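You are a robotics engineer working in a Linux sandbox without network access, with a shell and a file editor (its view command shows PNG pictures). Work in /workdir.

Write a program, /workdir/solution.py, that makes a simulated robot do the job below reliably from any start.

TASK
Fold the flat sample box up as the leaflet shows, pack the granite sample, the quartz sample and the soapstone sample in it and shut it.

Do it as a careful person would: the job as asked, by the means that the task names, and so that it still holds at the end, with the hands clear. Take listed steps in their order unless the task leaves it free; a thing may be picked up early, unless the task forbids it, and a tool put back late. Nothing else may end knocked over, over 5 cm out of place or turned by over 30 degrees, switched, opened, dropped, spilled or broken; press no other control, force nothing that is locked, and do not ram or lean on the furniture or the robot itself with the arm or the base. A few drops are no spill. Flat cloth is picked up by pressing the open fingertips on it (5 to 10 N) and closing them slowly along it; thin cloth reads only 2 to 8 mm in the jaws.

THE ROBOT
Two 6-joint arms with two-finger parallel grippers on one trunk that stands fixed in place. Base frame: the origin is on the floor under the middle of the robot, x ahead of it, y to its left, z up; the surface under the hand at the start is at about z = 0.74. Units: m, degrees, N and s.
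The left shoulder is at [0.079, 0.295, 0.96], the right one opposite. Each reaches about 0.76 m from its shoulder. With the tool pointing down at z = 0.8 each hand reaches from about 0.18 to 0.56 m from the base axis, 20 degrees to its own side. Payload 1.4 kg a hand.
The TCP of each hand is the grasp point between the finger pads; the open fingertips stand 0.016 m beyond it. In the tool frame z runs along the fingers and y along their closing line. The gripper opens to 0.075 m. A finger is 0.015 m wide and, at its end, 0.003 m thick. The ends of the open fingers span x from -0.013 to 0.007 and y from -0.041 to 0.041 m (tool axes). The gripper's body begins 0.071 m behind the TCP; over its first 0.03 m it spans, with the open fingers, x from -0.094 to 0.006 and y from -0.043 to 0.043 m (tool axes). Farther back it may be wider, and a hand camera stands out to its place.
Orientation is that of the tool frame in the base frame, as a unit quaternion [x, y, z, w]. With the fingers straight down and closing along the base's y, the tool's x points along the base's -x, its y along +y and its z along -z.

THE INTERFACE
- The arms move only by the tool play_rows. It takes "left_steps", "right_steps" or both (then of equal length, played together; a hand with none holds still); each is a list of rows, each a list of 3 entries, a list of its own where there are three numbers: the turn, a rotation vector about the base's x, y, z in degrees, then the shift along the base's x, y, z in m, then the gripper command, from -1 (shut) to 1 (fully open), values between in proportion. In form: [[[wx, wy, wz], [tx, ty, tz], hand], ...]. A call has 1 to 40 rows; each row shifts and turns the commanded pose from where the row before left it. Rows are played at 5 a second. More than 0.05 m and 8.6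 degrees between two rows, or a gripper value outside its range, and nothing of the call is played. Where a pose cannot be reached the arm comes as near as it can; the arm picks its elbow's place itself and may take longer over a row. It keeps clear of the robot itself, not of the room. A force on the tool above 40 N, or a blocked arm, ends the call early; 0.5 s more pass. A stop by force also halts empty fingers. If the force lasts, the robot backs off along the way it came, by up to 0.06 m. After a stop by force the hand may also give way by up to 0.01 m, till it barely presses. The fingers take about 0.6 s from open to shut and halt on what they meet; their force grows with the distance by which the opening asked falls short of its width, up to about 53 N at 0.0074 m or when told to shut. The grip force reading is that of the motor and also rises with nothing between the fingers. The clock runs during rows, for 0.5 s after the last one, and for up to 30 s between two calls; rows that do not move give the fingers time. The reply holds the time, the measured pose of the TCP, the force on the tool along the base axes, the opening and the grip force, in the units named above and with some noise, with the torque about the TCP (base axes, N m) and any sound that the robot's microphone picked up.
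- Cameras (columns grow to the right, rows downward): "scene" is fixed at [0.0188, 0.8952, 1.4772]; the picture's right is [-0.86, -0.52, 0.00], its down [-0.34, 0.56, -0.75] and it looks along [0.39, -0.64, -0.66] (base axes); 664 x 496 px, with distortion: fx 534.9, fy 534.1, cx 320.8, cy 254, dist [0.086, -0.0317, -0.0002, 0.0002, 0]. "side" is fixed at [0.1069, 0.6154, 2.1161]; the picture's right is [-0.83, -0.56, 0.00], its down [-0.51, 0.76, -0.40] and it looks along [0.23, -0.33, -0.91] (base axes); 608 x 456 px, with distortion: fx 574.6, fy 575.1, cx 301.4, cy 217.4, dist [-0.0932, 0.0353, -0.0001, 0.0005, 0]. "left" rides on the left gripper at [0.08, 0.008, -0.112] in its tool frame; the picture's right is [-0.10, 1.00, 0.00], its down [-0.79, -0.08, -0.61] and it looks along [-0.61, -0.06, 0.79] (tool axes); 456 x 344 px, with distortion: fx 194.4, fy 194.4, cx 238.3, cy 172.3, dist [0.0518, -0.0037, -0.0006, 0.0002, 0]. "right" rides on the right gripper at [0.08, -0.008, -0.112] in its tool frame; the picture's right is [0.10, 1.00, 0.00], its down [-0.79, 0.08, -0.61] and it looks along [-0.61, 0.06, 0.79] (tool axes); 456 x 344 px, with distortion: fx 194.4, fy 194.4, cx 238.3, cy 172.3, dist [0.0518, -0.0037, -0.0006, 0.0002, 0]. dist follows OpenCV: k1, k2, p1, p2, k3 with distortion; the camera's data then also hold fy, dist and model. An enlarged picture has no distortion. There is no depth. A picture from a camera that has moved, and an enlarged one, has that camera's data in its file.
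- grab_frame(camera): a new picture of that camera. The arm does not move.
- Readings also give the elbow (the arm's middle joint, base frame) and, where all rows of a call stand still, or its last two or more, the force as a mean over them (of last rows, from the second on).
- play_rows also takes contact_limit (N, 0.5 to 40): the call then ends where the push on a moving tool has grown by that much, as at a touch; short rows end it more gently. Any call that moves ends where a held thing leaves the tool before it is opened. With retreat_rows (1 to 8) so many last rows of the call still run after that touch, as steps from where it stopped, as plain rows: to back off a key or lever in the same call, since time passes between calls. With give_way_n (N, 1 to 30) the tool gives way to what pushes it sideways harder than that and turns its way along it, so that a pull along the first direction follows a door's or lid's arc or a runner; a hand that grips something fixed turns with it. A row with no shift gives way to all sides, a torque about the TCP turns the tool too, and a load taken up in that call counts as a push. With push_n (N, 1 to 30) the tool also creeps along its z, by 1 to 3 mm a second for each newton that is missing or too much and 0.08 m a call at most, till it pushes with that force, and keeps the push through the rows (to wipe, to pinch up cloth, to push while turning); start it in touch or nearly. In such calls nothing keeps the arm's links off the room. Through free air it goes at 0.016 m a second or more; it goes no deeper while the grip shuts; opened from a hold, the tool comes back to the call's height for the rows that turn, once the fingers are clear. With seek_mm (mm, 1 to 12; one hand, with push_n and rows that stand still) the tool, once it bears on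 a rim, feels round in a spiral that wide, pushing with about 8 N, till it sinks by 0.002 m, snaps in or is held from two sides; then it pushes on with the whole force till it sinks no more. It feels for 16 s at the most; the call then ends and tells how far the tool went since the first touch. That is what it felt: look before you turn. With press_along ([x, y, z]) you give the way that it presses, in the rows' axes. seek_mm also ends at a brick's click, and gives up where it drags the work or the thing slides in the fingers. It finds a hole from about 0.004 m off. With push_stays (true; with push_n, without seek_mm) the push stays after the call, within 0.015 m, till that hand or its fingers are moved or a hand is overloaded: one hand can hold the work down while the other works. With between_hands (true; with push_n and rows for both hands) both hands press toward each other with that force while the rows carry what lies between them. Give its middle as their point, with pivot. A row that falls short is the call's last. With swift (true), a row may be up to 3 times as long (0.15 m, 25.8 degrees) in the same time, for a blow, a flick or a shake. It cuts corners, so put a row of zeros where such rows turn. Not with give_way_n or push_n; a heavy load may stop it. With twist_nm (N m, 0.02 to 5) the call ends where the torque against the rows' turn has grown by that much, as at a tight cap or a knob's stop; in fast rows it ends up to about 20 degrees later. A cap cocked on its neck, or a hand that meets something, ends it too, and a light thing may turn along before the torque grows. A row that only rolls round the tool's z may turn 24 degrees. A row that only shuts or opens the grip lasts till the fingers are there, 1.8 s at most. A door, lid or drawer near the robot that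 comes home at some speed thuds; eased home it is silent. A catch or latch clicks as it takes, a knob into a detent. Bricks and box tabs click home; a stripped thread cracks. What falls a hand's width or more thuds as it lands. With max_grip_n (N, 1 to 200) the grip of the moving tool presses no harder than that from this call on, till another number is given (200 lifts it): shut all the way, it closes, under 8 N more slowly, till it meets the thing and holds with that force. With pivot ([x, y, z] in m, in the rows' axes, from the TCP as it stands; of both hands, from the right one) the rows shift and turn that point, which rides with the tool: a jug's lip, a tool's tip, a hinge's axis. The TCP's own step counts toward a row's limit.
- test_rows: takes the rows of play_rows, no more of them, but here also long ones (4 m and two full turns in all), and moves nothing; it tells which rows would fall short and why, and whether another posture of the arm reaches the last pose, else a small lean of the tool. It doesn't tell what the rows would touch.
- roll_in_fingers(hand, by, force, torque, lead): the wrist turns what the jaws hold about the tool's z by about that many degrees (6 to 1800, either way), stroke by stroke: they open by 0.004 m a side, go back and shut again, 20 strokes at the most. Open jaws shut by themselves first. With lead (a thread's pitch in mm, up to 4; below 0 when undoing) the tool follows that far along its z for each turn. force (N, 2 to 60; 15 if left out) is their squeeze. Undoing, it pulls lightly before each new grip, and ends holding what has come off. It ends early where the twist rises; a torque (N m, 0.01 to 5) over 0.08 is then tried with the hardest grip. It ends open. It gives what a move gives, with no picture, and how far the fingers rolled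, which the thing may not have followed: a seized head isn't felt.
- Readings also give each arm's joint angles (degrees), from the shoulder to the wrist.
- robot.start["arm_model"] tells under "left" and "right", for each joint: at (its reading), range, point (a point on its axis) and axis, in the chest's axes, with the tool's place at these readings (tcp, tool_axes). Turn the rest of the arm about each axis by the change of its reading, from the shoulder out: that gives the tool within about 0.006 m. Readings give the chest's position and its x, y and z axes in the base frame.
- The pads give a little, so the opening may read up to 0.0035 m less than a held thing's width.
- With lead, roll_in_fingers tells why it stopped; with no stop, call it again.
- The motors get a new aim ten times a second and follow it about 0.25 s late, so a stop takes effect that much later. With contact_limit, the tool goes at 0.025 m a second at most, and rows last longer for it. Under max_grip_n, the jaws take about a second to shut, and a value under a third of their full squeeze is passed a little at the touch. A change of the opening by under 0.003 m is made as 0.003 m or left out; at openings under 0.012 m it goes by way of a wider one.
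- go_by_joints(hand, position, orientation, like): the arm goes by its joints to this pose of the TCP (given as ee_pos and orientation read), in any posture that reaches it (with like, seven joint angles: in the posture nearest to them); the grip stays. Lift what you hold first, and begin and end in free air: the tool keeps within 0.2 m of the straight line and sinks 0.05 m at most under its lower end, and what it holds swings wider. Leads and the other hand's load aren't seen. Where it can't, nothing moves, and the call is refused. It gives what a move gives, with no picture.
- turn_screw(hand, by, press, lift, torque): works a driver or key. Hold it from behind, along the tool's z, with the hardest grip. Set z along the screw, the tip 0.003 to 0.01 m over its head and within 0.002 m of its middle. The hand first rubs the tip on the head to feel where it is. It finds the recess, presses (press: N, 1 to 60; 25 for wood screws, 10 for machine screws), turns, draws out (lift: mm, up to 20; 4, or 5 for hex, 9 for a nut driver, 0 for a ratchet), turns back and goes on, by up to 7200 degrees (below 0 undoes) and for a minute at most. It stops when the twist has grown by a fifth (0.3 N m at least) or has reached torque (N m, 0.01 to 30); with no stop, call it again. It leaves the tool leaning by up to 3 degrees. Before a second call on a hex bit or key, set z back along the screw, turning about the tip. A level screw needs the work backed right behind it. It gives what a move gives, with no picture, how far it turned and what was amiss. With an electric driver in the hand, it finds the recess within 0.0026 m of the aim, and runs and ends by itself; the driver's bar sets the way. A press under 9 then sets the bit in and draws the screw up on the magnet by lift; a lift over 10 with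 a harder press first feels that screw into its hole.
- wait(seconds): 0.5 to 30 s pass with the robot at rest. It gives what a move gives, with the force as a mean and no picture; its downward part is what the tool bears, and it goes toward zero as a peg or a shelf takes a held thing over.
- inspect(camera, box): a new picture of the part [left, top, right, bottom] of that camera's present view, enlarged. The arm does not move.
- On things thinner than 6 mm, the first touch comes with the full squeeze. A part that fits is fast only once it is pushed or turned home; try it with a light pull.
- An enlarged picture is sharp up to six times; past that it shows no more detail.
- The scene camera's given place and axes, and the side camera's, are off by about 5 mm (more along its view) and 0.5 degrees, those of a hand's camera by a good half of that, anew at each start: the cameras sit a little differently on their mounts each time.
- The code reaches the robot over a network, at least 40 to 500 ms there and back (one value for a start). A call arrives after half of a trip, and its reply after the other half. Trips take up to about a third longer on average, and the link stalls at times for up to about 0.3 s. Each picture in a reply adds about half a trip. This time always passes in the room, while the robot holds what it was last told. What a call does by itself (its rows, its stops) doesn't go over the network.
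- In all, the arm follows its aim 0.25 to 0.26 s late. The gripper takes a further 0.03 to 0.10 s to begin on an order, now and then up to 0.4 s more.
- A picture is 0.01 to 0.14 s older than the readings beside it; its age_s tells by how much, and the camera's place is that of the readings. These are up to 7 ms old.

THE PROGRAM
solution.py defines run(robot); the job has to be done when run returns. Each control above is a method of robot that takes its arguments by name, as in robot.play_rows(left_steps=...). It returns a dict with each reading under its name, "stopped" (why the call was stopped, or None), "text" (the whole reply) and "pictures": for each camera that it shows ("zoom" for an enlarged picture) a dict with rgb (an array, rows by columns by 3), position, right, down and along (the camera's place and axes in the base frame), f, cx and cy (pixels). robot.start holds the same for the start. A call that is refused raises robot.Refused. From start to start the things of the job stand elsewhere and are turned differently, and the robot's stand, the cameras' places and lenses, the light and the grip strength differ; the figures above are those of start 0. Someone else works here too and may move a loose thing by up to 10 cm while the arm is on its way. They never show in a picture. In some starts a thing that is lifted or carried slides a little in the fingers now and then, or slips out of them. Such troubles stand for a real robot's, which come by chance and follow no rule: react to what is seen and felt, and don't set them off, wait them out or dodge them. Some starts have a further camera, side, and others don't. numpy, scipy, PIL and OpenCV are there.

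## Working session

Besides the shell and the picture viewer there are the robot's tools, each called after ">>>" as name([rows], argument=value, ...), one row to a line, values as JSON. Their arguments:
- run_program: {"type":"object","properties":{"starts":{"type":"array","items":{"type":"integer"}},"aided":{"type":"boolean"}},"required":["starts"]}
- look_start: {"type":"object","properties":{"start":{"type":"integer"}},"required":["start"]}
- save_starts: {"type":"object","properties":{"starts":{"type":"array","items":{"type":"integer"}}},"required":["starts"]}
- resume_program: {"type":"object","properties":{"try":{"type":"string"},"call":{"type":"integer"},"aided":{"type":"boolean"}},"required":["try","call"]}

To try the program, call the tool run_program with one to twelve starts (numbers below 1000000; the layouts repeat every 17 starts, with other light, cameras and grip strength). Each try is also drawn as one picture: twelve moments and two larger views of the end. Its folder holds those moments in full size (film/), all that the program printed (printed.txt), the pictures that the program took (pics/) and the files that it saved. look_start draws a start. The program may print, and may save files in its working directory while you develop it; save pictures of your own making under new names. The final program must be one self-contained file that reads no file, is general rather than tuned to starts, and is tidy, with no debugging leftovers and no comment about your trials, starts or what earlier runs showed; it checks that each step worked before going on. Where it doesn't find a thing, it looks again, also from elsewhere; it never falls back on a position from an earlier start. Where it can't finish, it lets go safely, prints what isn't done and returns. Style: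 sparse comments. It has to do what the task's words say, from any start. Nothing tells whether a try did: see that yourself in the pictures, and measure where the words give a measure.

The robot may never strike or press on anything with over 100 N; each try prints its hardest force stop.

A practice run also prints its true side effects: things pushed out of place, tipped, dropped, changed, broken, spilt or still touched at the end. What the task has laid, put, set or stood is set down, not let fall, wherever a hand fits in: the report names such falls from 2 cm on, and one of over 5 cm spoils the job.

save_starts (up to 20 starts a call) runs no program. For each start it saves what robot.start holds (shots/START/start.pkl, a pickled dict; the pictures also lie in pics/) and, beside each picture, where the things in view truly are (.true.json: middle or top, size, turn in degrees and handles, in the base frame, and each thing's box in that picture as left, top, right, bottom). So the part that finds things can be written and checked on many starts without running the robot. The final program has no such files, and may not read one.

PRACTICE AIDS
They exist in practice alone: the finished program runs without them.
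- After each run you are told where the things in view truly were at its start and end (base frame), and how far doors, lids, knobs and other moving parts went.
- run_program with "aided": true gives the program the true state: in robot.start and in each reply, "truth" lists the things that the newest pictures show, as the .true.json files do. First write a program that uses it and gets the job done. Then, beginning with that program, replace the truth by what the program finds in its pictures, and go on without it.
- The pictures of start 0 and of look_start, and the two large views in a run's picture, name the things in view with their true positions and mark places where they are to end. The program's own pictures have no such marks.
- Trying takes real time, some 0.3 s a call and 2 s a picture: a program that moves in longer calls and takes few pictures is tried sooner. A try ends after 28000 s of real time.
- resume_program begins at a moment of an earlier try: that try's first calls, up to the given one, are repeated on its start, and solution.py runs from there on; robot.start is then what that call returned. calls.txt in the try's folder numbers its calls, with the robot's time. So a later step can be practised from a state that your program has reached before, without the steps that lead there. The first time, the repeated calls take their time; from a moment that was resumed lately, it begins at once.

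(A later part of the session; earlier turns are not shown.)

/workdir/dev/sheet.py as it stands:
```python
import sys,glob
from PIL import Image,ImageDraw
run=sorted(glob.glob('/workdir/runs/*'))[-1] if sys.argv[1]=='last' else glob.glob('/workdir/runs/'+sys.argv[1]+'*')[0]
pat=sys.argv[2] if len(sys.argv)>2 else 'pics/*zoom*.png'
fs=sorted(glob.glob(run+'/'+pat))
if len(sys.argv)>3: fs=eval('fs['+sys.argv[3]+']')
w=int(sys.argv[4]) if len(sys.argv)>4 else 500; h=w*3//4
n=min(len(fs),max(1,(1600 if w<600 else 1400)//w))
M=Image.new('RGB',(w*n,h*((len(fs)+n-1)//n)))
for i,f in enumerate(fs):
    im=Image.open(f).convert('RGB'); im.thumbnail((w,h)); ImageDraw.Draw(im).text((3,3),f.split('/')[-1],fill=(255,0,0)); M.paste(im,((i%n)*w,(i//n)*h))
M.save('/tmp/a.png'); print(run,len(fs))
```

```bash
cd /workdir; ./lg; python3 dev/sheet.py last 'pics/*left*.png' '-5:' 520
```

```text
#### 061_start0
  slack -0.7 sq 10
  bend left 0->36 #33 tip [-102 8 16] gap 64.2 sq 12 F [-7 -1 24] 37
  look #36 lesc 0.77 [-1 -1 -1] 12/14 sc 81 81 [12] 
== checkpoint one call 36 t 50.6 | left=14
15 true 16 gap 65.0/68.1/62.1 sq 13 tilt -0.1/-0.4 [-137.9 5.4 4.4] [-72.9 5.9 4.6] box [-1.4 1.2 1.0] 0 F [-3 2 23]
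21 true 22 gap 64.5/67.5/61.5 sq 13 tilt 3.3/3.3 [-136.6 4.4 8.0] [-72.2 4.8 4.3] box [-1.4 1.2 1.0] 0 F [-7 1 23]
27 true 29 gap 63.7/66.7/60.7 sq 12 tilt 7.3/7.0 [-135.3 4.8 12.6] [-72.1 5.3 4.5] box [-1.4 1.2 1.0] 0 F [-7 3 23]
33 true 35 gap 62.7/65.8/59.8 sq 14 tilt 10.9/10.8 [-133.6 5.8 16.8] [-72.0 6.3 5.0] box [-1.4 1.2 1.0] 0 F [-7 3 21]
39 true 41 gap 60.8/64.7/58.7 sq 11 tilt 14.8/14.6 [-131.6 5.6 20.3] [-72.8 6.1 4.8] box [-1.4 1.2 1.0] 0 F [-8 -0 23]
45 true 46 gap 59.5/63.4/57.4 sq 10 tilt 18.4/18.4 [-129.2 6.2 24.1] [-72.7 6.7 5.3] box [-1.4 1.2 1.0] 0 F [-7 -1 25]
51 true 52 gap 57.5/62.0/56.0 sq 5 tilt 22.5/22.2 [-126.8 6.0 27.6] [-73.7 6.6 5.6] box [-1.4 1.2 1.0] 0 F [-7 2 24]
57 true 58 gap 55.4/60.4/54.4 sq 4 tilt 26.5/26.1 [-124.0 5.3 30.5] [-74.4 5.7 5.7] box [-1.4 1.2 1.0] 0 F [-8 -1 22]
63 true 65 gap 53.0/58.7/52.7 sq 4 tilt 30.7/30.0 [-120.5 5.7 33.2] [-75.0 6.2 6.1] box [-0.4 1.4 1.0] 0 F [-7 -1 23]
69 true 63 gap 51.7/56.2/50.2 sq 8 tilt 30.9/30.0 [-120.5 5.9 32.9] [-76.1 6.4 6.3] box [0.6 1.5 1.0] 0 F [-6 0 23]
75 true 61 gap 50.2/53.3/48.1 sq 8 tilt 31.1/30.0 [-119.8 5.4 32.1] [-76.8 5.8 6.2] box [2.7 0.9 1.0] 0 F [-7 -1 23]
81 true 58 gap 47.1/50.0/45.7 sq 8 tilt 31.5/30.0 [-118.2 5.6 31.0] [-78.1 6.1 6.4] box [5.7 1.5 1.0] 0 F [-9 0 23]
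87 true 58 gap 47.1/46.5/43.1 sq 8 tilt 31.5/30.0 [-118.3 5.4 31.0] [-78.1 6.0 6.4] box [5.7 1.5 1.0] 0 F [-8 -1 24]
93 true 58 gap 46.8/42.6/40.2 sq 9 tilt 32.1/30.0 [-117.7 5.7 31.2] [-78.0 6.2 6.3] box [5.7 1.5 1.0] 0 F [-8 -0 25]
99 true 58 gap 45.8/38.6/37.0 sq 10 tilt 32.8/30.0 [-117.5 5.7 31.2] [-79.0 6.2 6.4] box [6.8 0.7 1.0] 0 F [-9 -1 25]
/workdir/runs/061_start0 5
```

View /tmp/a.png

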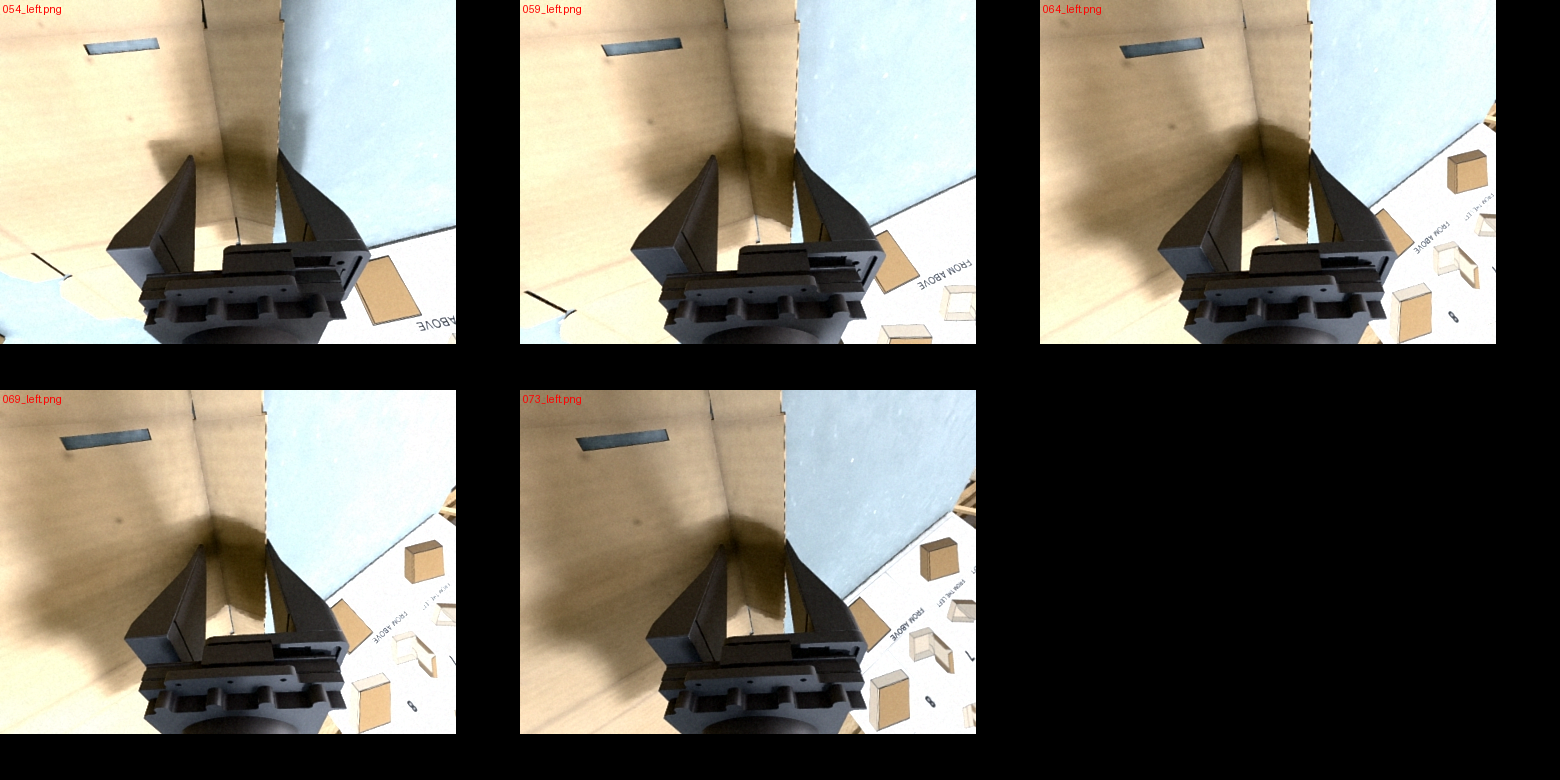

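```bash
cd /workdir && wc -l src/*.py && cat src/a_geom.py src/b_arm.py src/c_card.py
```

```text
   77 src/a_geom.py
  135 src/b_arm.py
  136 src/c_card.py
  108 src/d_vision.py
  237 src/e_world.py
  110 src/e_z_room.py
  167 src/f_motion.py
   73 src/g_plan.py
  154 src/h_work.py
  158 src/i_ways.py
  328 src/j_fold.py
  340 src/k_job.py
 2023 total
"""Fold the flat sample box, pack the three stone samples and shut it."""
import copy
import itertools

import cv2
import numpy as np
from scipy import ndimage
from scipy.sparse import csgraph, csr_matrix
from scipy.spatial.distance import cdist
from scipy.spatial.transform import Rotation

X, Y, Z = np.eye(3)
TABLE = 0.74
SIDE = {'left': -1, 'right': 1}
OTHER = {'left': 'right', 'right': 'left'}


class Trouble(Exception):
    pass


def unit(v):
    v = np.asarray(v, float)
    return v / np.linalg.norm(v, axis=-1, keepdims=True)


def norm(v):
    return np.linalg.norm(v, axis=-1)


def sin(deg):
    return np.sin(np.radians(deg))


def cos(deg):
    return np.cos(np.radians(deg))


def wrap(deg, period=360):
    return (deg + period / 2) % period - period / 2


def rexp(v):
    x, y, z = v
    a = max(np.sqrt(x * x + y * y + z * z), 1e-9)
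    K = np.array([[0, -z, y], [z, 0, -x], [-y, x, 0]]) / a
    return np.eye(3) + np.sin(a) * K + (1 - np.cos(a)) * K @ K


def rlog(R):
    return Rotation.from_matrix(R).as_rotvec()


def rot(axis, deg):
    return rexp(unit(axis) * np.radians(deg))


def frame(z, y):
    z = unit(z)
    y = unit(y - z * (y @ z))
    return np.c_[np.cross(y, z), y, z]


def grid(*axes):
    return np.array(list(itertools.product(*axes)), float)


def inside(poly, P):
    a, b = poly, np.roll(poly, -1, 0)
    x, y = P[:, :1], P[:, 1:2]
    cut = a[:, 0] + (b[:, 0] - a[:, 0]) * (y - a[:, 1]) / (b[:, 1] - a[:, 1] + 1e-12)
    return (((a[:, 1] > y) != (b[:, 1] > y)) & (x < cut)).sum(1) % 2 == 1


DOWN = frame(-Z, Y)


# ---------------------------------------------------------------- arm model

SERVO = np.array([80., 80., 80., 10., 10., 10.])                # N m / rad
GEAR = np.radians([.12, .12, .12, .5, .5, .5])                  # rad / N m, unseen by the motors
PLAY = np.radians([.2, .04, .02, .05, .1, .05])
FRICTION = np.radians([.25, .78, .55, .43, .42, .41])
TIP = 0.016


def hand_blocks(opening):
    """Convex blocks of the gripper in the tool frame, eight corners each."""
    def block(*levels):
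        return np.vstack([grid(xs, ys, [z]) for z, xs, ys in levels]) / 1000
    g = opening * 500
    blocks = []
    for s in (1, -1):
        end = (16, (-7, 7), (s * g, s * (g + 3)))
        waist = (-12, (-30, 7), (s * g, s * (g + 7)))
        root = (-58, (-80, 7), (s * g, s * (g + 23)))
        rack = [(z, (-95, 7), (s * (g - 42), s * (g + 24))) for z in (-58, -72)]
        blocks += [block(end, waist), block(waist, root), block(*rack)]
    blocks.append(block(*[(z, (-94, 7), (-48, 48)) for z in (-71, -90)]))
    blocks.append(block(*[(z, (-74, -14), (-30, 30)) for z in (-90, -195)]))
    blocks.append(block((-92, (-14, 102), (-26, 26)), (-140, (-14, 102), (-26, 26))))
    return blocks


def finger_distance(Q, opening):
    """Rough distance of points in the tool frame from the fingers."""
    x, y, z = Q.T
    width, thickness = (np.interp(z, (-.058, -.012, TIP), size) for size in ((.08, .03, .007), (.023, .007, .003)))
    y = abs(y) - opening / 2
    return np.max([z - TIP, -.06 - z, x - .007, .7 * (-x - width), y - thickness, -y], 0)


def cloud(blocks, spacing=.03):
    points = []
    for b in blocks:
        sizes = [norm(b[4] - b[0]), norm(b[6] - b[4]), norm(b[5] - b[4])]
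        w = grid(*[np.linspace(0, 1, int(s / spacing) + 2) for s in sizes])
        w = w[((w == 0) | (w == 1)).any(1)]
        points.append(np.where(grid(*[(0, 1)] * 3)[None], w[:, None], 1 - w[:, None]).prod(2) @ b)
    return np.vstack(points)


SHUT_CLOUD = cloud(hand_blocks(0))
CLOUD_SPREAD = (cloud(hand_blocks(.05)) - SHUT_CLOUD) / .05


class Arm:
    """Base turn, three pitch joints, wrist yaw and roll."""
    HOME = np.radians([0, 0, 90, 0, 90, 0])

    def __init__(self, start, hand):
        model = start['arm_model'][hand]
        self.joints = [i for i, a in enumerate(model['axis']) if norm(a) > .5]
        chest, origin = np.array(start['chest axes']).T, np.array(start['chest position'])
        self.limits = np.radians(model['range'])[self.joints]
        self.zero = np.radians(model['at'])[self.joints]
        self.points = np.array(model['point'])[self.joints] @ chest.T + origin
        self.axes = unit(np.array(model['axis'])[self.joints]) @ chest.T
        self.p0, self.R0 = chest @ model['tcp'] + origin, chest @ np.array(model['tool_axes']).T
        p, R, P, A = self.chain(self.HOME)
        p[1] = P[:, 1] = P[0, 1]
        self.zero, self.p0, self.R0, self.points, self.axes = self.HOME, p, np.round(R), P, np.round(A)
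        self.wrist = self.R0.T @ (np.array([P[4, 0], P[0, 1], P[3, 2]]) - p)
        fore = P[3] - P[2]
        self.lengths = P[2, 2] - P[1, 2], norm(fore), P[4, 0] - P[3, 0]
        self.kink = np.arctan2(fore[2], fore[0])

    def chain(self, q):
        R, t, P, A = np.eye(3), np.zeros(3), [], []
        for p, a, d in zip(self.points, self.axes, q - self.zero):
            P.append(R @ p + t)
            A.append(R @ a)
            Q = rexp(a * d)
            t, R = R @ (p - Q @ p) + t, R @ Q
        return R @ self.p0 + t, R @ self.R0, np.array(P), np.array(A)

    def fk(self, q):
        return self.chain(q)[:2]

    def ik(self, p, R):
        """Joint angles and the margin (degrees) to the nearest limit, negative when out of reach."""
        l1, l2, l3 = self.lengths
        W, z = p + R @ self.wrist, R[:, 2]
        d = W - self.points[0]
        r = unit([d[0], d[1], 0])
        yaw = np.arcsin(np.clip(z[1] * r[0] - z[0] * r[1], -1, 1))
        pitch = (np.arctan2(-z[2], z @ r) + np.pi / 2) % (2 * np.pi) - np.pi / 2
        a = d @ r - (self.points[1, 0] - self.points[0, 0]) - l3 * np.cos(pitch)
        b = W[2] - self.points[1, 2] + l3 * np.sin(pitch)
        c = (a * a + b * b - l1 * l1 - l2 * l2) / (2 * l1 * l2)
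        elbow = np.arccos(np.clip(c, -1, 1))
        q2 = np.arctan2(a, b) - np.arctan2(l2 * np.sin(elbow), l1 + l2 * np.cos(elbow))
        q3 = elbow + self.kink
        n = r * np.sin(pitch) + Z * np.cos(pitch)
        roll = np.arctan2(n @ R[:, 1], -n @ R[:, 0])
        q = np.array([np.arctan2(r[1], r[0]) * self.axes[0, 2], q2, q3, pitch - q2 - q3 + np.pi / 2,
                      np.pi / 2 + yaw * self.axes[4, 2], roll * self.axes[5, 0]])
        return q, self.margin(q) if c < 1 else min(self.margin(q), 100 * (.92 - c))

    def margin(self, q):
        return np.degrees(min((q - self.limits[:, 0]).min(), (self.limits[:, 1] - q).min(), (q[2] - self.kink - .25) / 2))

    def torque(self, q, pushes):
        """Joint torques for forces that the tool puts on the world, each at a point of the tool."""
        p, R, P, A = self.chain(q)
        return sum(((np.cross(p + R @ at - P, force) * A).sum(1) for at, force in pushes), np.zeros(6))

    def sag(self, q):
        p, R, P, A = self.chain(q)
        W = p + R @ self.wrist
        centres = np.array([P[0], (P[1] + P[2]) / 2, (P[2] + P[3]) / 2, (P[3] + P[4]) / 2, W, W + R @ [.01, 0, .07]])
        weights = np.array([0, 6, 10, 4.5, 4, 7.5])
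        moments = np.cumsum((centres * weights[:, None])[::-1], 0)[::-1] - P * np.cumsum(weights[::-1])[::-1, None]
        return GEAR * (moments[:, 0] * A[:, 1] - moments[:, 1] * A[:, 0])

    def link_blocks(self, q):
        p, R, P, A = self.chain(q)
        W = p + R @ self.wrist
        blocks = []
        for a, b, across, r in ((P[1], P[2], A[1], .045), (P[2], P[3], A[1], .042), (P[3], P[4], A[1], .036),
                                (W, W + A[4] * .09, A[1], .034)):
            e = frame(b - a, across)
            blocks.append(np.vstack([c + grid((-r, r), (-r, r), [0]) @ e.T for c in (a, b)]))
        return blocks

    def link_balls(self, q):
        p, R, P, A = self.chain(q)
        W, base = p + R @ self.wrist, np.r_[P[0, :2], .9]
        links = ((base, P[1], .06, 2), (P[1], P[2], .05, 6), (P[2], P[3], .045, 6), (P[3], P[4], .04, 3),
                 (W, W + A[4] * .07, .038, 3))
        return (np.vstack([np.linspace(a, b, n) for a, b, _, n in links]),
                np.concatenate([np.full(n, r) for _, _, r, n in links]))
# ---------------------------------------------------------------- the blank
# Box frame: u to the right, v toward the lid, origin under the middle of the floor panel.

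THICK = 0.003


def cut_pattern():
    def both(half):
        return half + [(-u, v) for u, v in half[::-1]]
    panels = {
        'floor': ('', (0, 0), (1, 0), both([(96.2, -81.5), (96.2, 81.5)])),
        'front': ('floor', (0, -81.5), (-1, 0), both([(97.7, -125.3), (97.7, -87), (96.2, -81.5)])),
        'top': ('front', (0, -125.3), (-1, 0), both([(93.5, -131.3), (93.5, -125.3)])),
        'inner': ('top', (0, -131.3), (-1, 0),
                  both([(35.5, -173), (38.6, -176), (68.2, -176), (71.3, -173), (90.3, -173), (93.5, -131.3)])),
        'back': ('floor', (0, 81.5), (1, 0), both([(96.2, 81.5), (96.2, 125)])),
        'lid': ('back', (0, 125), (1, 0), both([(92.4, 125), (92.4, 277)])),
        'flap': ('lid', (0, 277), (1, 0), both([(87.3, 277), (75, 311)]))}
    for name, s in SIDE.items():
        for part, parent, pivot, axis, outline in (
                ('', 'floor', (96.2, 0), (0, -s), [(96.2, -78.6), (139, -78.6), (139, 78.6), (96.2, 78.6)]),
                (' front ear', name, (118.5, -78.6), (-1, 0),
                 [(100, -134.3), (127, -134.3), (137, -115), (137, -78.6), (100, -78.6)]),
                (' back ear', name, (118.5, 78.6), (1, 0),
                 [(99.8, 78.6), (137, 78.6), (137, 108), (127, 127.7), (99.8, 127.7)]),
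                (' wing', 'lid', (92.4, 205), (0, -s),
                 [(92.4, 130.8), (99.5, 132.3), (105, 135.9), (112, 143.3), (119.4, 154.5), (126.4, 168),
                  (126.4, 256), (92.4, 270)])):
            panels[name + part] = parent, (s * pivot[0], pivot[1]), axis, [(s * u, v) for u, v in outline][::s]
    names = list(panels)
    parent, pivot, axis, outline = zip(*panels.values())
    return (names, [names.index(p) if p else -1 for p in parent], np.c_[np.array(pivot) / 1000, np.zeros(len(names))],
            np.c_[np.array(axis), np.zeros(len(names))], [np.array(o) / 1000 for o in outline])


NAMES, PARENT, PIVOT, AXIS, OUTLINE = cut_pattern()
PANEL = {name: i for i, name in enumerate(NAMES)}
SLOTS = [np.array([(s * 34.5, -78), (s * 34.5, -73), (s * 71.7, -73), (s * 71.7, -78)][::s]) / 1000 for s in (1, -1)]
LOW, HIGH = (np.array([np.r_[end(o, 0), 0] for o in OUTLINE]) for end in (np.min, np.max))
CARRIED_BY = np.eye(len(NAMES))
for _i in range(1, len(NAMES)):
    CARRIED_BY[_i] += CARRIED_BY[PARENT[_i]]


def rim_pieces(length=.011):
    """Short pieces of all panel borders: panel, middle, outward normal, half length, hinge (0 for a cut edge)."""
    pieces = []
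    for i, outline in enumerate(OUTLINE):
        for poly in [outline] + (SLOTS if i == 0 else []):
            for a, b in zip(poly, np.roll(poly, -1, 0)):
                span = norm(b - a)
                n, t = round(span / length), (b - a) / span
                for k in range(n):
                    p, out = a + (b - a) * (k + .5) / n, np.array([t[1], -t[0]])
                    mates = [max(i, j) for j in range(len(NAMES)) if (PARENT[j] == i or PARENT[i] == j)
                             and inside(OUTLINE[j], (p + out * .0005)[None])[0]]
                    pieces.append((i, np.r_[p, 0], np.r_[out, 0], .4 * span / n, max(mates, default=0)))
    return [np.array(column) for column in zip(*pieces)]


def face_points(spacing=.028, inset=.005):
    """Points spread over the panels: panel and place."""
    points = []
    for i, outline in enumerate(OUTLINE):
        spans = zip(LOW[i, :2] + inset, HIGH[i, :2] - inset)
        P = grid(*[np.linspace(a, b, round((b - a) / spacing) + 1) for a, b in spans], [0])
        points += [(i, p) for p in P[inside(outline, P)]]
    return [np.array(column) for column in zip(*points)]


RIM_PANEL, RIM_POINT, RIM_NORMAL, RIM_HALF, RIM_HINGE = rim_pieces()
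FACE_PANEL, FACE_POINT = face_points()


class Box:
    """The card in one state: position (3), tilt (2), yaw and the fold angles, in radians."""

    def __init__(self, state):
        self.state = np.array(state)
        self.p, self.yaw = self.state[:3], np.degrees(state[5])
        self.R = rexp([state[3], state[4], 0]) @ rexp(Z * state[5])
        self.u, self.v, self.up = self.R.T
        self.angle = dict(zip(NAMES[1:], np.degrees(state[6:])))
        Rs, ts = [self.R], [self.p + self.up * THICK / 2]
        for i in range(1, len(NAMES)):
            R, Q = Rs[PARENT[i]], rexp(AXIS[i] * state[5 + i])
            Rs.append(R @ Q)
            ts.append(ts[PARENT[i]] + R @ (PIVOT[i] - Q @ PIVOT[i]))
        self.Rs, self.ts = np.array(Rs), np.array(ts)
        self.pivots = np.einsum('nij,nj->ni', self.Rs, PIVOT) + self.ts
        self.axes = np.einsum('nij,nj->ni', self.Rs, AXIS)

    def at(self, u, v, z=0.):
        return self.p + self.R @ [u, v, z]

    def on(self, name, u, v, z=0.):
        """A point of the flat pattern as its panel now stands."""
        return self.Rs[PANEL[name]] @ [u, v, z] + self.ts[PANEL[name]]

    def hinge(self, name):
        """Middle and axis of a crease, and the way its panel points when flat."""
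        i = PANEL[name]
        return self.pivots[i], self.axes[i], np.cross(self.Rs[PARENT[i]][:, 2], self.axes[i])

    def folded(self, angles):
        state = self.state.copy()
        for name, deg in angles.items():
            state[5 + PANEL[name]] = np.radians(deg)
        return Box(state)

    def placed(self, p, yaw):
        return Box(np.r_[p[:2], self.state[2:5], np.radians(yaw), self.state[6:]])

    def faces(self):
        return np.einsum('nij,nj->ni', self.Rs[FACE_PANEL], FACE_POINT) + self.ts[FACE_PANEL]

    def rim(self):
        return np.einsum('nij,nj->ni', self.Rs[RIM_PANEL], RIM_POINT) + self.ts[RIM_PANEL]

    def depth(self, eye, rays):
        """Distance along unit rays to the first panel that they meet."""
        nearest = np.full(len(rays), np.inf)
        for R, t, outline in zip(self.Rs, self.ts, OUTLINE):
            e, d = (eye - t) @ R, rays @ R
            s = (np.sign(e[2]) * THICK / 2 - e[2]) / (d[:, 2] + 1e-12)
            flat = e[:2] + d[:, :2] * s[:, None]
            k = np.flatnonzero((s > 0) & (s < nearest) & (flat > outline.min(0)).all(1) & (flat < outline.max(0)).all(1))
            k = k[inside(outline, flat[k])]
            nearest[k] = s[k]
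        return nearest

    def distance(self, P):
        """Distances from the points to the card."""
        Q = (P - self.ts[:, None]) @ self.Rs
        beside = np.maximum(np.maximum(LOW[:, None] - Q, Q - HIGH[:, None]), 0)
        return np.sqrt((beside ** 2).sum(2).min(0)) - THICK / 2
```

```bash
cd /workdir && cat src/f_motion.py src/g_plan.py
```

```text
# ---------------------------------------------------------------- motion

OPEN = 0.075


def fingertip(side, gap, x=0.):
    """Inner corner of a fingertip in the tool frame."""
    return np.array([x, side * gap / 2, TIP])


class Way:
    """A true pose of the tool, with its opening and the pushes that it is to give."""

    def __init__(self, R, point, at=(0, 0, 0), gap=None, pushes=()):
        self.R, self.p, self.gap, self.pushes = R, point - R @ at, gap, pushes

    def moved(self, shift, gap=None):
        return Way(self.R, self.p + shift, gap=self.gap if gap is None else gap)

    def pushing(self, at, force):
        return Way(self.R, self.p, gap=self.gap, pushes=[*self.pushes, (at, force)])

    @property
    def tip(self):
        return self.p + self.R[:, 2] * TIP


class Hand:
    """Turns true poses into commands for a soft arm, and its readings into joint angles."""

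    def __init__(self, start, name):
        self.name, self.arm = name, Arm(start, name)
        self.lead, self.load, self.asked = np.zeros(6), np.zeros(6), OPEN
        self.read(start)
        self.halt()
        camera = View(start['pictures'][name])
        p, R = self.pose
        self.mount = R.T @ (camera.p - p), R.T @ camera.R

    def read(self, reply):
        if self.name + '_ee_pos' in reply:
            R = Rotation.from_quat(reply[self.name + '_orientation']).as_matrix()
            self.pose = np.array(reply[self.name + '_ee_pos']), R
            self.q = (self.arm.ik(*self.pose)[0] + np.radians(reply[self.name + '_joint angles'])[self.arm.joints]) / 2
            self.gap, self.squeeze = reply[self.name + '_opening'], reply[self.name + '_gripper_force']
            self.force = np.array(reply[self.name + '_contact_force'])

    def halt(self):
        self.aim, self.goal, self.load = self.q.copy(), self.q.copy(), np.zeros(6)
        self.trim = np.zeros(6)

    @property
    def posture(self):
        lag = self.goal - self.q
        load = self.load + SERVO * (lag - np.clip(lag, -FRICTION / 2, FRICTION / 2))
        return self.q + self.arm.sag(self.q) - PLAY * self.lead - GEAR * load

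    def command(self, q, pushes=()):
        self.load = self.arm.torque(q, pushes)
        goal = q - self.arm.sag(q) + GEAR * self.load
        self.lead = np.clip(self.lead + (goal - self.goal) / np.radians(.15), -1, 1)
        self.goal = goal
        return goal + self.load / SERVO + (.9 * FRICTION + PLAY) * self.lead + self.trim

    def step(self, q):
        (p0, R0), (p1, R1) = self.arm.fk(self.aim), self.arm.fk(q)
        self.aim = q
        return np.degrees(rlog(R1 @ R0.T)), p1 - p0


class Body:
    """The robot's two hands and its cameras."""

    def __init__(self, robot):
        self.robot = robot
        self.hands = {name: Hand(robot.start, name) for name in SIDE}
        self.fixed = {name: View(picture) for name, picture in robot.start['pictures'].items() if name not in SIDE}
        self.world = World({n: h.arm for n, h in self.hands.items()}, {n: h.posture for n, h in self.hands.items()})
        self.tables, self.jammed = {}, False

    def call(self, control, **arguments):
        reply = getattr(self.robot, control)(**arguments)
        for hand in self.hands.values():
            hand.read(reply)
        return reply

    def here(self, name):
        hand = self.hands[name]
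        p, R = self.world.tool(name, hand.posture)
        return Way(R, p, gap=hand.asked)

    def play(self, aims, pace=.02, turn=6., **options):
        """Play joint aims and openings, as many for each hand; tells whether all were played."""
        rows = {name: [] for name in aims}
        for row in zip(*aims.values()):
            moves = [self.hands[name].step(q) for name, (q, _) in zip(aims, row)]
            n = int(max(max(norm(w) / turn, norm(d) / pace) for w, d in moves)) + 1
            for name, (_, gap), (w, d) in zip(aims, row, moves):
                hand = self.hands[name]
                gaps = np.linspace(hand.asked, hand.asked if gap is None else np.clip(gap, 0, OPEN), n + 1)[1:]
                rows[name] += [[(w / n).tolist(), (d / n).tolist(), float(2 * g / OPEN - 1)] for g in gaps]
                hand.asked = gaps[-1]
        total = len(next(iter(rows.values())))
        for part in np.array_split(np.arange(total), (total + 39) // 40):
            reply = self.call('play_rows', **{name + '_steps': rows[name][part[0]:part[-1] + 1] for name in rows}, **options)
            self.jammed = bool(reply['stopped']) and 'left the tool' not in reply['stopped']
            if reply['stopped'] or any('out of reach' in key for key in reply):
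                for name in SIDE if reply['stopped'] else rows:
                    self.hands[name].halt()
                return False
        return True

    def follow(self, paths, **options):
        aims = {}
        for name, ways in paths.items():
            aims[name] = []
            for way in ways:
                q, margin = self.world.joints(name, way.p, way.R)
                if margin < -3:
                    raise Trouble('the %s hand cannot reach its work' % name)
                aims[name].append((q, way))
        return self.play({name: [(self.hands[name].command(q, way.pushes), way.gap) for q, way in aims[name]]
                          for name in aims}, **options)

    def glide(self, name, way, step=.012, **options):
        """Move on a straight line, easing the pushes in."""
        here = self.here(name)
        w = rlog(way.R @ here.R.T)
        n = int(max(norm(way.p - here.p) / step, norm(w) / .1)) + 1
        ways = [Way(rexp(w * t) @ here.R, here.p + (way.p - here.p) * t, gap=way.gap, pushes=way.pushes)
                for t in np.linspace(0, 1, n + 1)[1:]]
        return self.follow({name: ways}, **options)

    def settle(self, name, way, tolerance=.0008):
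        """Work the friction's lag out of a pose in free air."""
        hand = self.hands[name]
        self.glide(name, way)
        for _ in range(3):
            here = self.here(name)
            if norm(here.p - way.p) + .05 * norm(rlog(here.R @ way.R.T)) < tolerance:
                break
            miss = self.world.joints(name, way.p, way.R)[0] - hand.posture
            off = abs(miss) > np.radians(.07)
            stuck = off & (miss * hand.lead > 0)
            hand.trim += np.clip(miss, -.02, .02) * np.where(stuck, 1, .5 * off)
            hand.lead = np.where(off, np.sign(miss), hand.lead)
            self.follow({name: [way]})

    def jaws(self, name, gap, rows=1, **options):
        return self.play({name: [(self.hands[name].aim, gap)] * rows}, **options)

    def view(self, name, picture):
        view = View(picture)
        view.name, view.table = name, self.tables.get(name, view.table)
        view.mount = self.hands[name].mount if name in SIDE else (self.fixed[name].p, self.fixed[name].R)
        view.postures = {n: (h.posture, h.gap) for n, h in self.hands.items()}
        return self.world.aim(view)

    def picture(self, name, around=None):
        """A picture of a camera, enlarged to the given points if there are any."""
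        if around is None:
            return self.view(name, self.call('grab_frame', camera=name)['pictures'][name])
        camera = self.fixed[name]
        uv = camera.project(around)
        low, high = np.clip(uv.min(0) - 12, 0, camera.size - 60), np.clip(uv.max(0) + 12, 60, camera.size)
        reply = self.call('inspect', camera=name, box=[int(v) for v in np.r_[low, np.maximum(high, low + 60)]])
        return self.view(name, reply['pictures']['zoom'])
# ---------------------------------------------------------------- clearance and travel

class Planner(Body):
    """Keeps the arms off the table, the card, the other things and each other."""

    def solid(self, name, q, gap):
        p, R = self.world.tool(name, q)
        centres, radii = self.hands[name].arm.link_balls(q)
        points = (SHUT_CLOUD + CLOUD_SPREAD * gap) @ R.T + p
        return np.vstack([points, centres]), np.r_[np.zeros(len(points)), radii]

    def standing(self, name):
        return self.solid(name, self.hands[name].posture, self.hands[name].gap)

    def clearance(self, solid, box, other=None, working=False):
        """Least distance to anything; the fingers of a working hand may touch the card and the table."""
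        P, r = solid
        n = len(SHUT_CLOUD)
        body = np.r_[SHUT_CLOUD[:, 2] < -.05 if working else np.ones(n, bool), np.ones(len(P) - n, bool)]
        card = box.distance(P[body]) - r[body]
        moving = np.r_[:n, n + 8:len(P)]
        mount = norm(np.maximum(P[moving][:, ::2] - [.14, .93], 0)) - r[moving]
        things = np.where(body, self.room.distance(P), self.room.distance(P, tall=True)) - r
        least = min(card.min(), (P[body, 2] - r[body]).min() - TABLE, mount.min(), things.min(),
                    (cdist(P[:n], P[n:n + 6]) - r[n:n + 6]).min())
        if other is not None:
            least = min(least, (cdist(P, other[0]) - r[:, None] - other[1]).min() - .025)
        return least

    def rate(self, name, ways, boxes, other=None, enough=-9.):
        """How comfortably a hand can take these poses: 1 is ample, below 0 it cannot."""
        joints = [self.world.joints(name, way.p, way.R) for way in ways]
        worth = min(1., min(margin for _, margin in joints) / 12)
        for (q, _), way, box in zip(joints, ways, itertools.cycle(boxes)):
            if worth > enough:
                worth = min(worth, self.clearance(self.solid(name, q, way.gap), box, other, True) / .015)
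        return worth

    def travel(self, name, way):
        """Go through free air, by way of higher poses where the direct way is not clear."""
        hand, box, other = self.hands[name], self.world.box, self.standing(OTHER[name])
        gap = max(hand.gap, hand.asked if way.gap is None else way.gap)
        ends = [hand.posture, self.world.joints(name, way.p, way.R)[0]]

        def free(q):
            return self.clearance(self.solid(name, q, gap), box, other)

        def between(stops):
            return [a + (b - a) * t for a, b in zip(stops, stops[1:])
                    for t in np.linspace(0, 1, int(abs(b - a).max() / .08) + 2)[1:]]

        def raised(q, by):
            return q - np.radians(by) * np.array([0, 1, .3, -1.3 if q[3] + np.radians(by) < 1.2 else 0, 0, 0])

        routes = [ends] + [[ends[0], raised(ends[0], a), raised(ends[1], b), ends[1]]
                           for a, b in ((6, 6), (12, 12), (4, 20), (20, 4), (20, 20), (30, 30), (42, 42))]
        for base in (ends[0][0], ends[1][0], (ends[0][0] + ends[1][0]) / 2):
            for roll in (ends[0][5], ends[1][5]):
                high = np.r_[base, np.radians([-10, 85, 55, 90]), roll]
                routes.append([ends[0], raised(ends[0], 15), high, raised(ends[1], 15), ends[1]])
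        floor = [free(q) - .003 for q in ends]
        best = None
        for route in routes:
            qs = between(route)
            spare = min(free(q) - min(.025, *[f + .04 * abs(q - e).max() for f, e in zip(floor, ends)]) for q in qs)
            if best is None or spare > best[0]:
                best = spare, qs
            if spare > 0:
                break
        if best[0] < -.02:
            raise Trouble('the %s hand finds no free way' % name)
        if not self.play({name: [(hand.command(q), way.gap) for q in best[1]]}, pace=.04, turn=8):
            raise Trouble('the %s hand was stopped on its way' % name)
```

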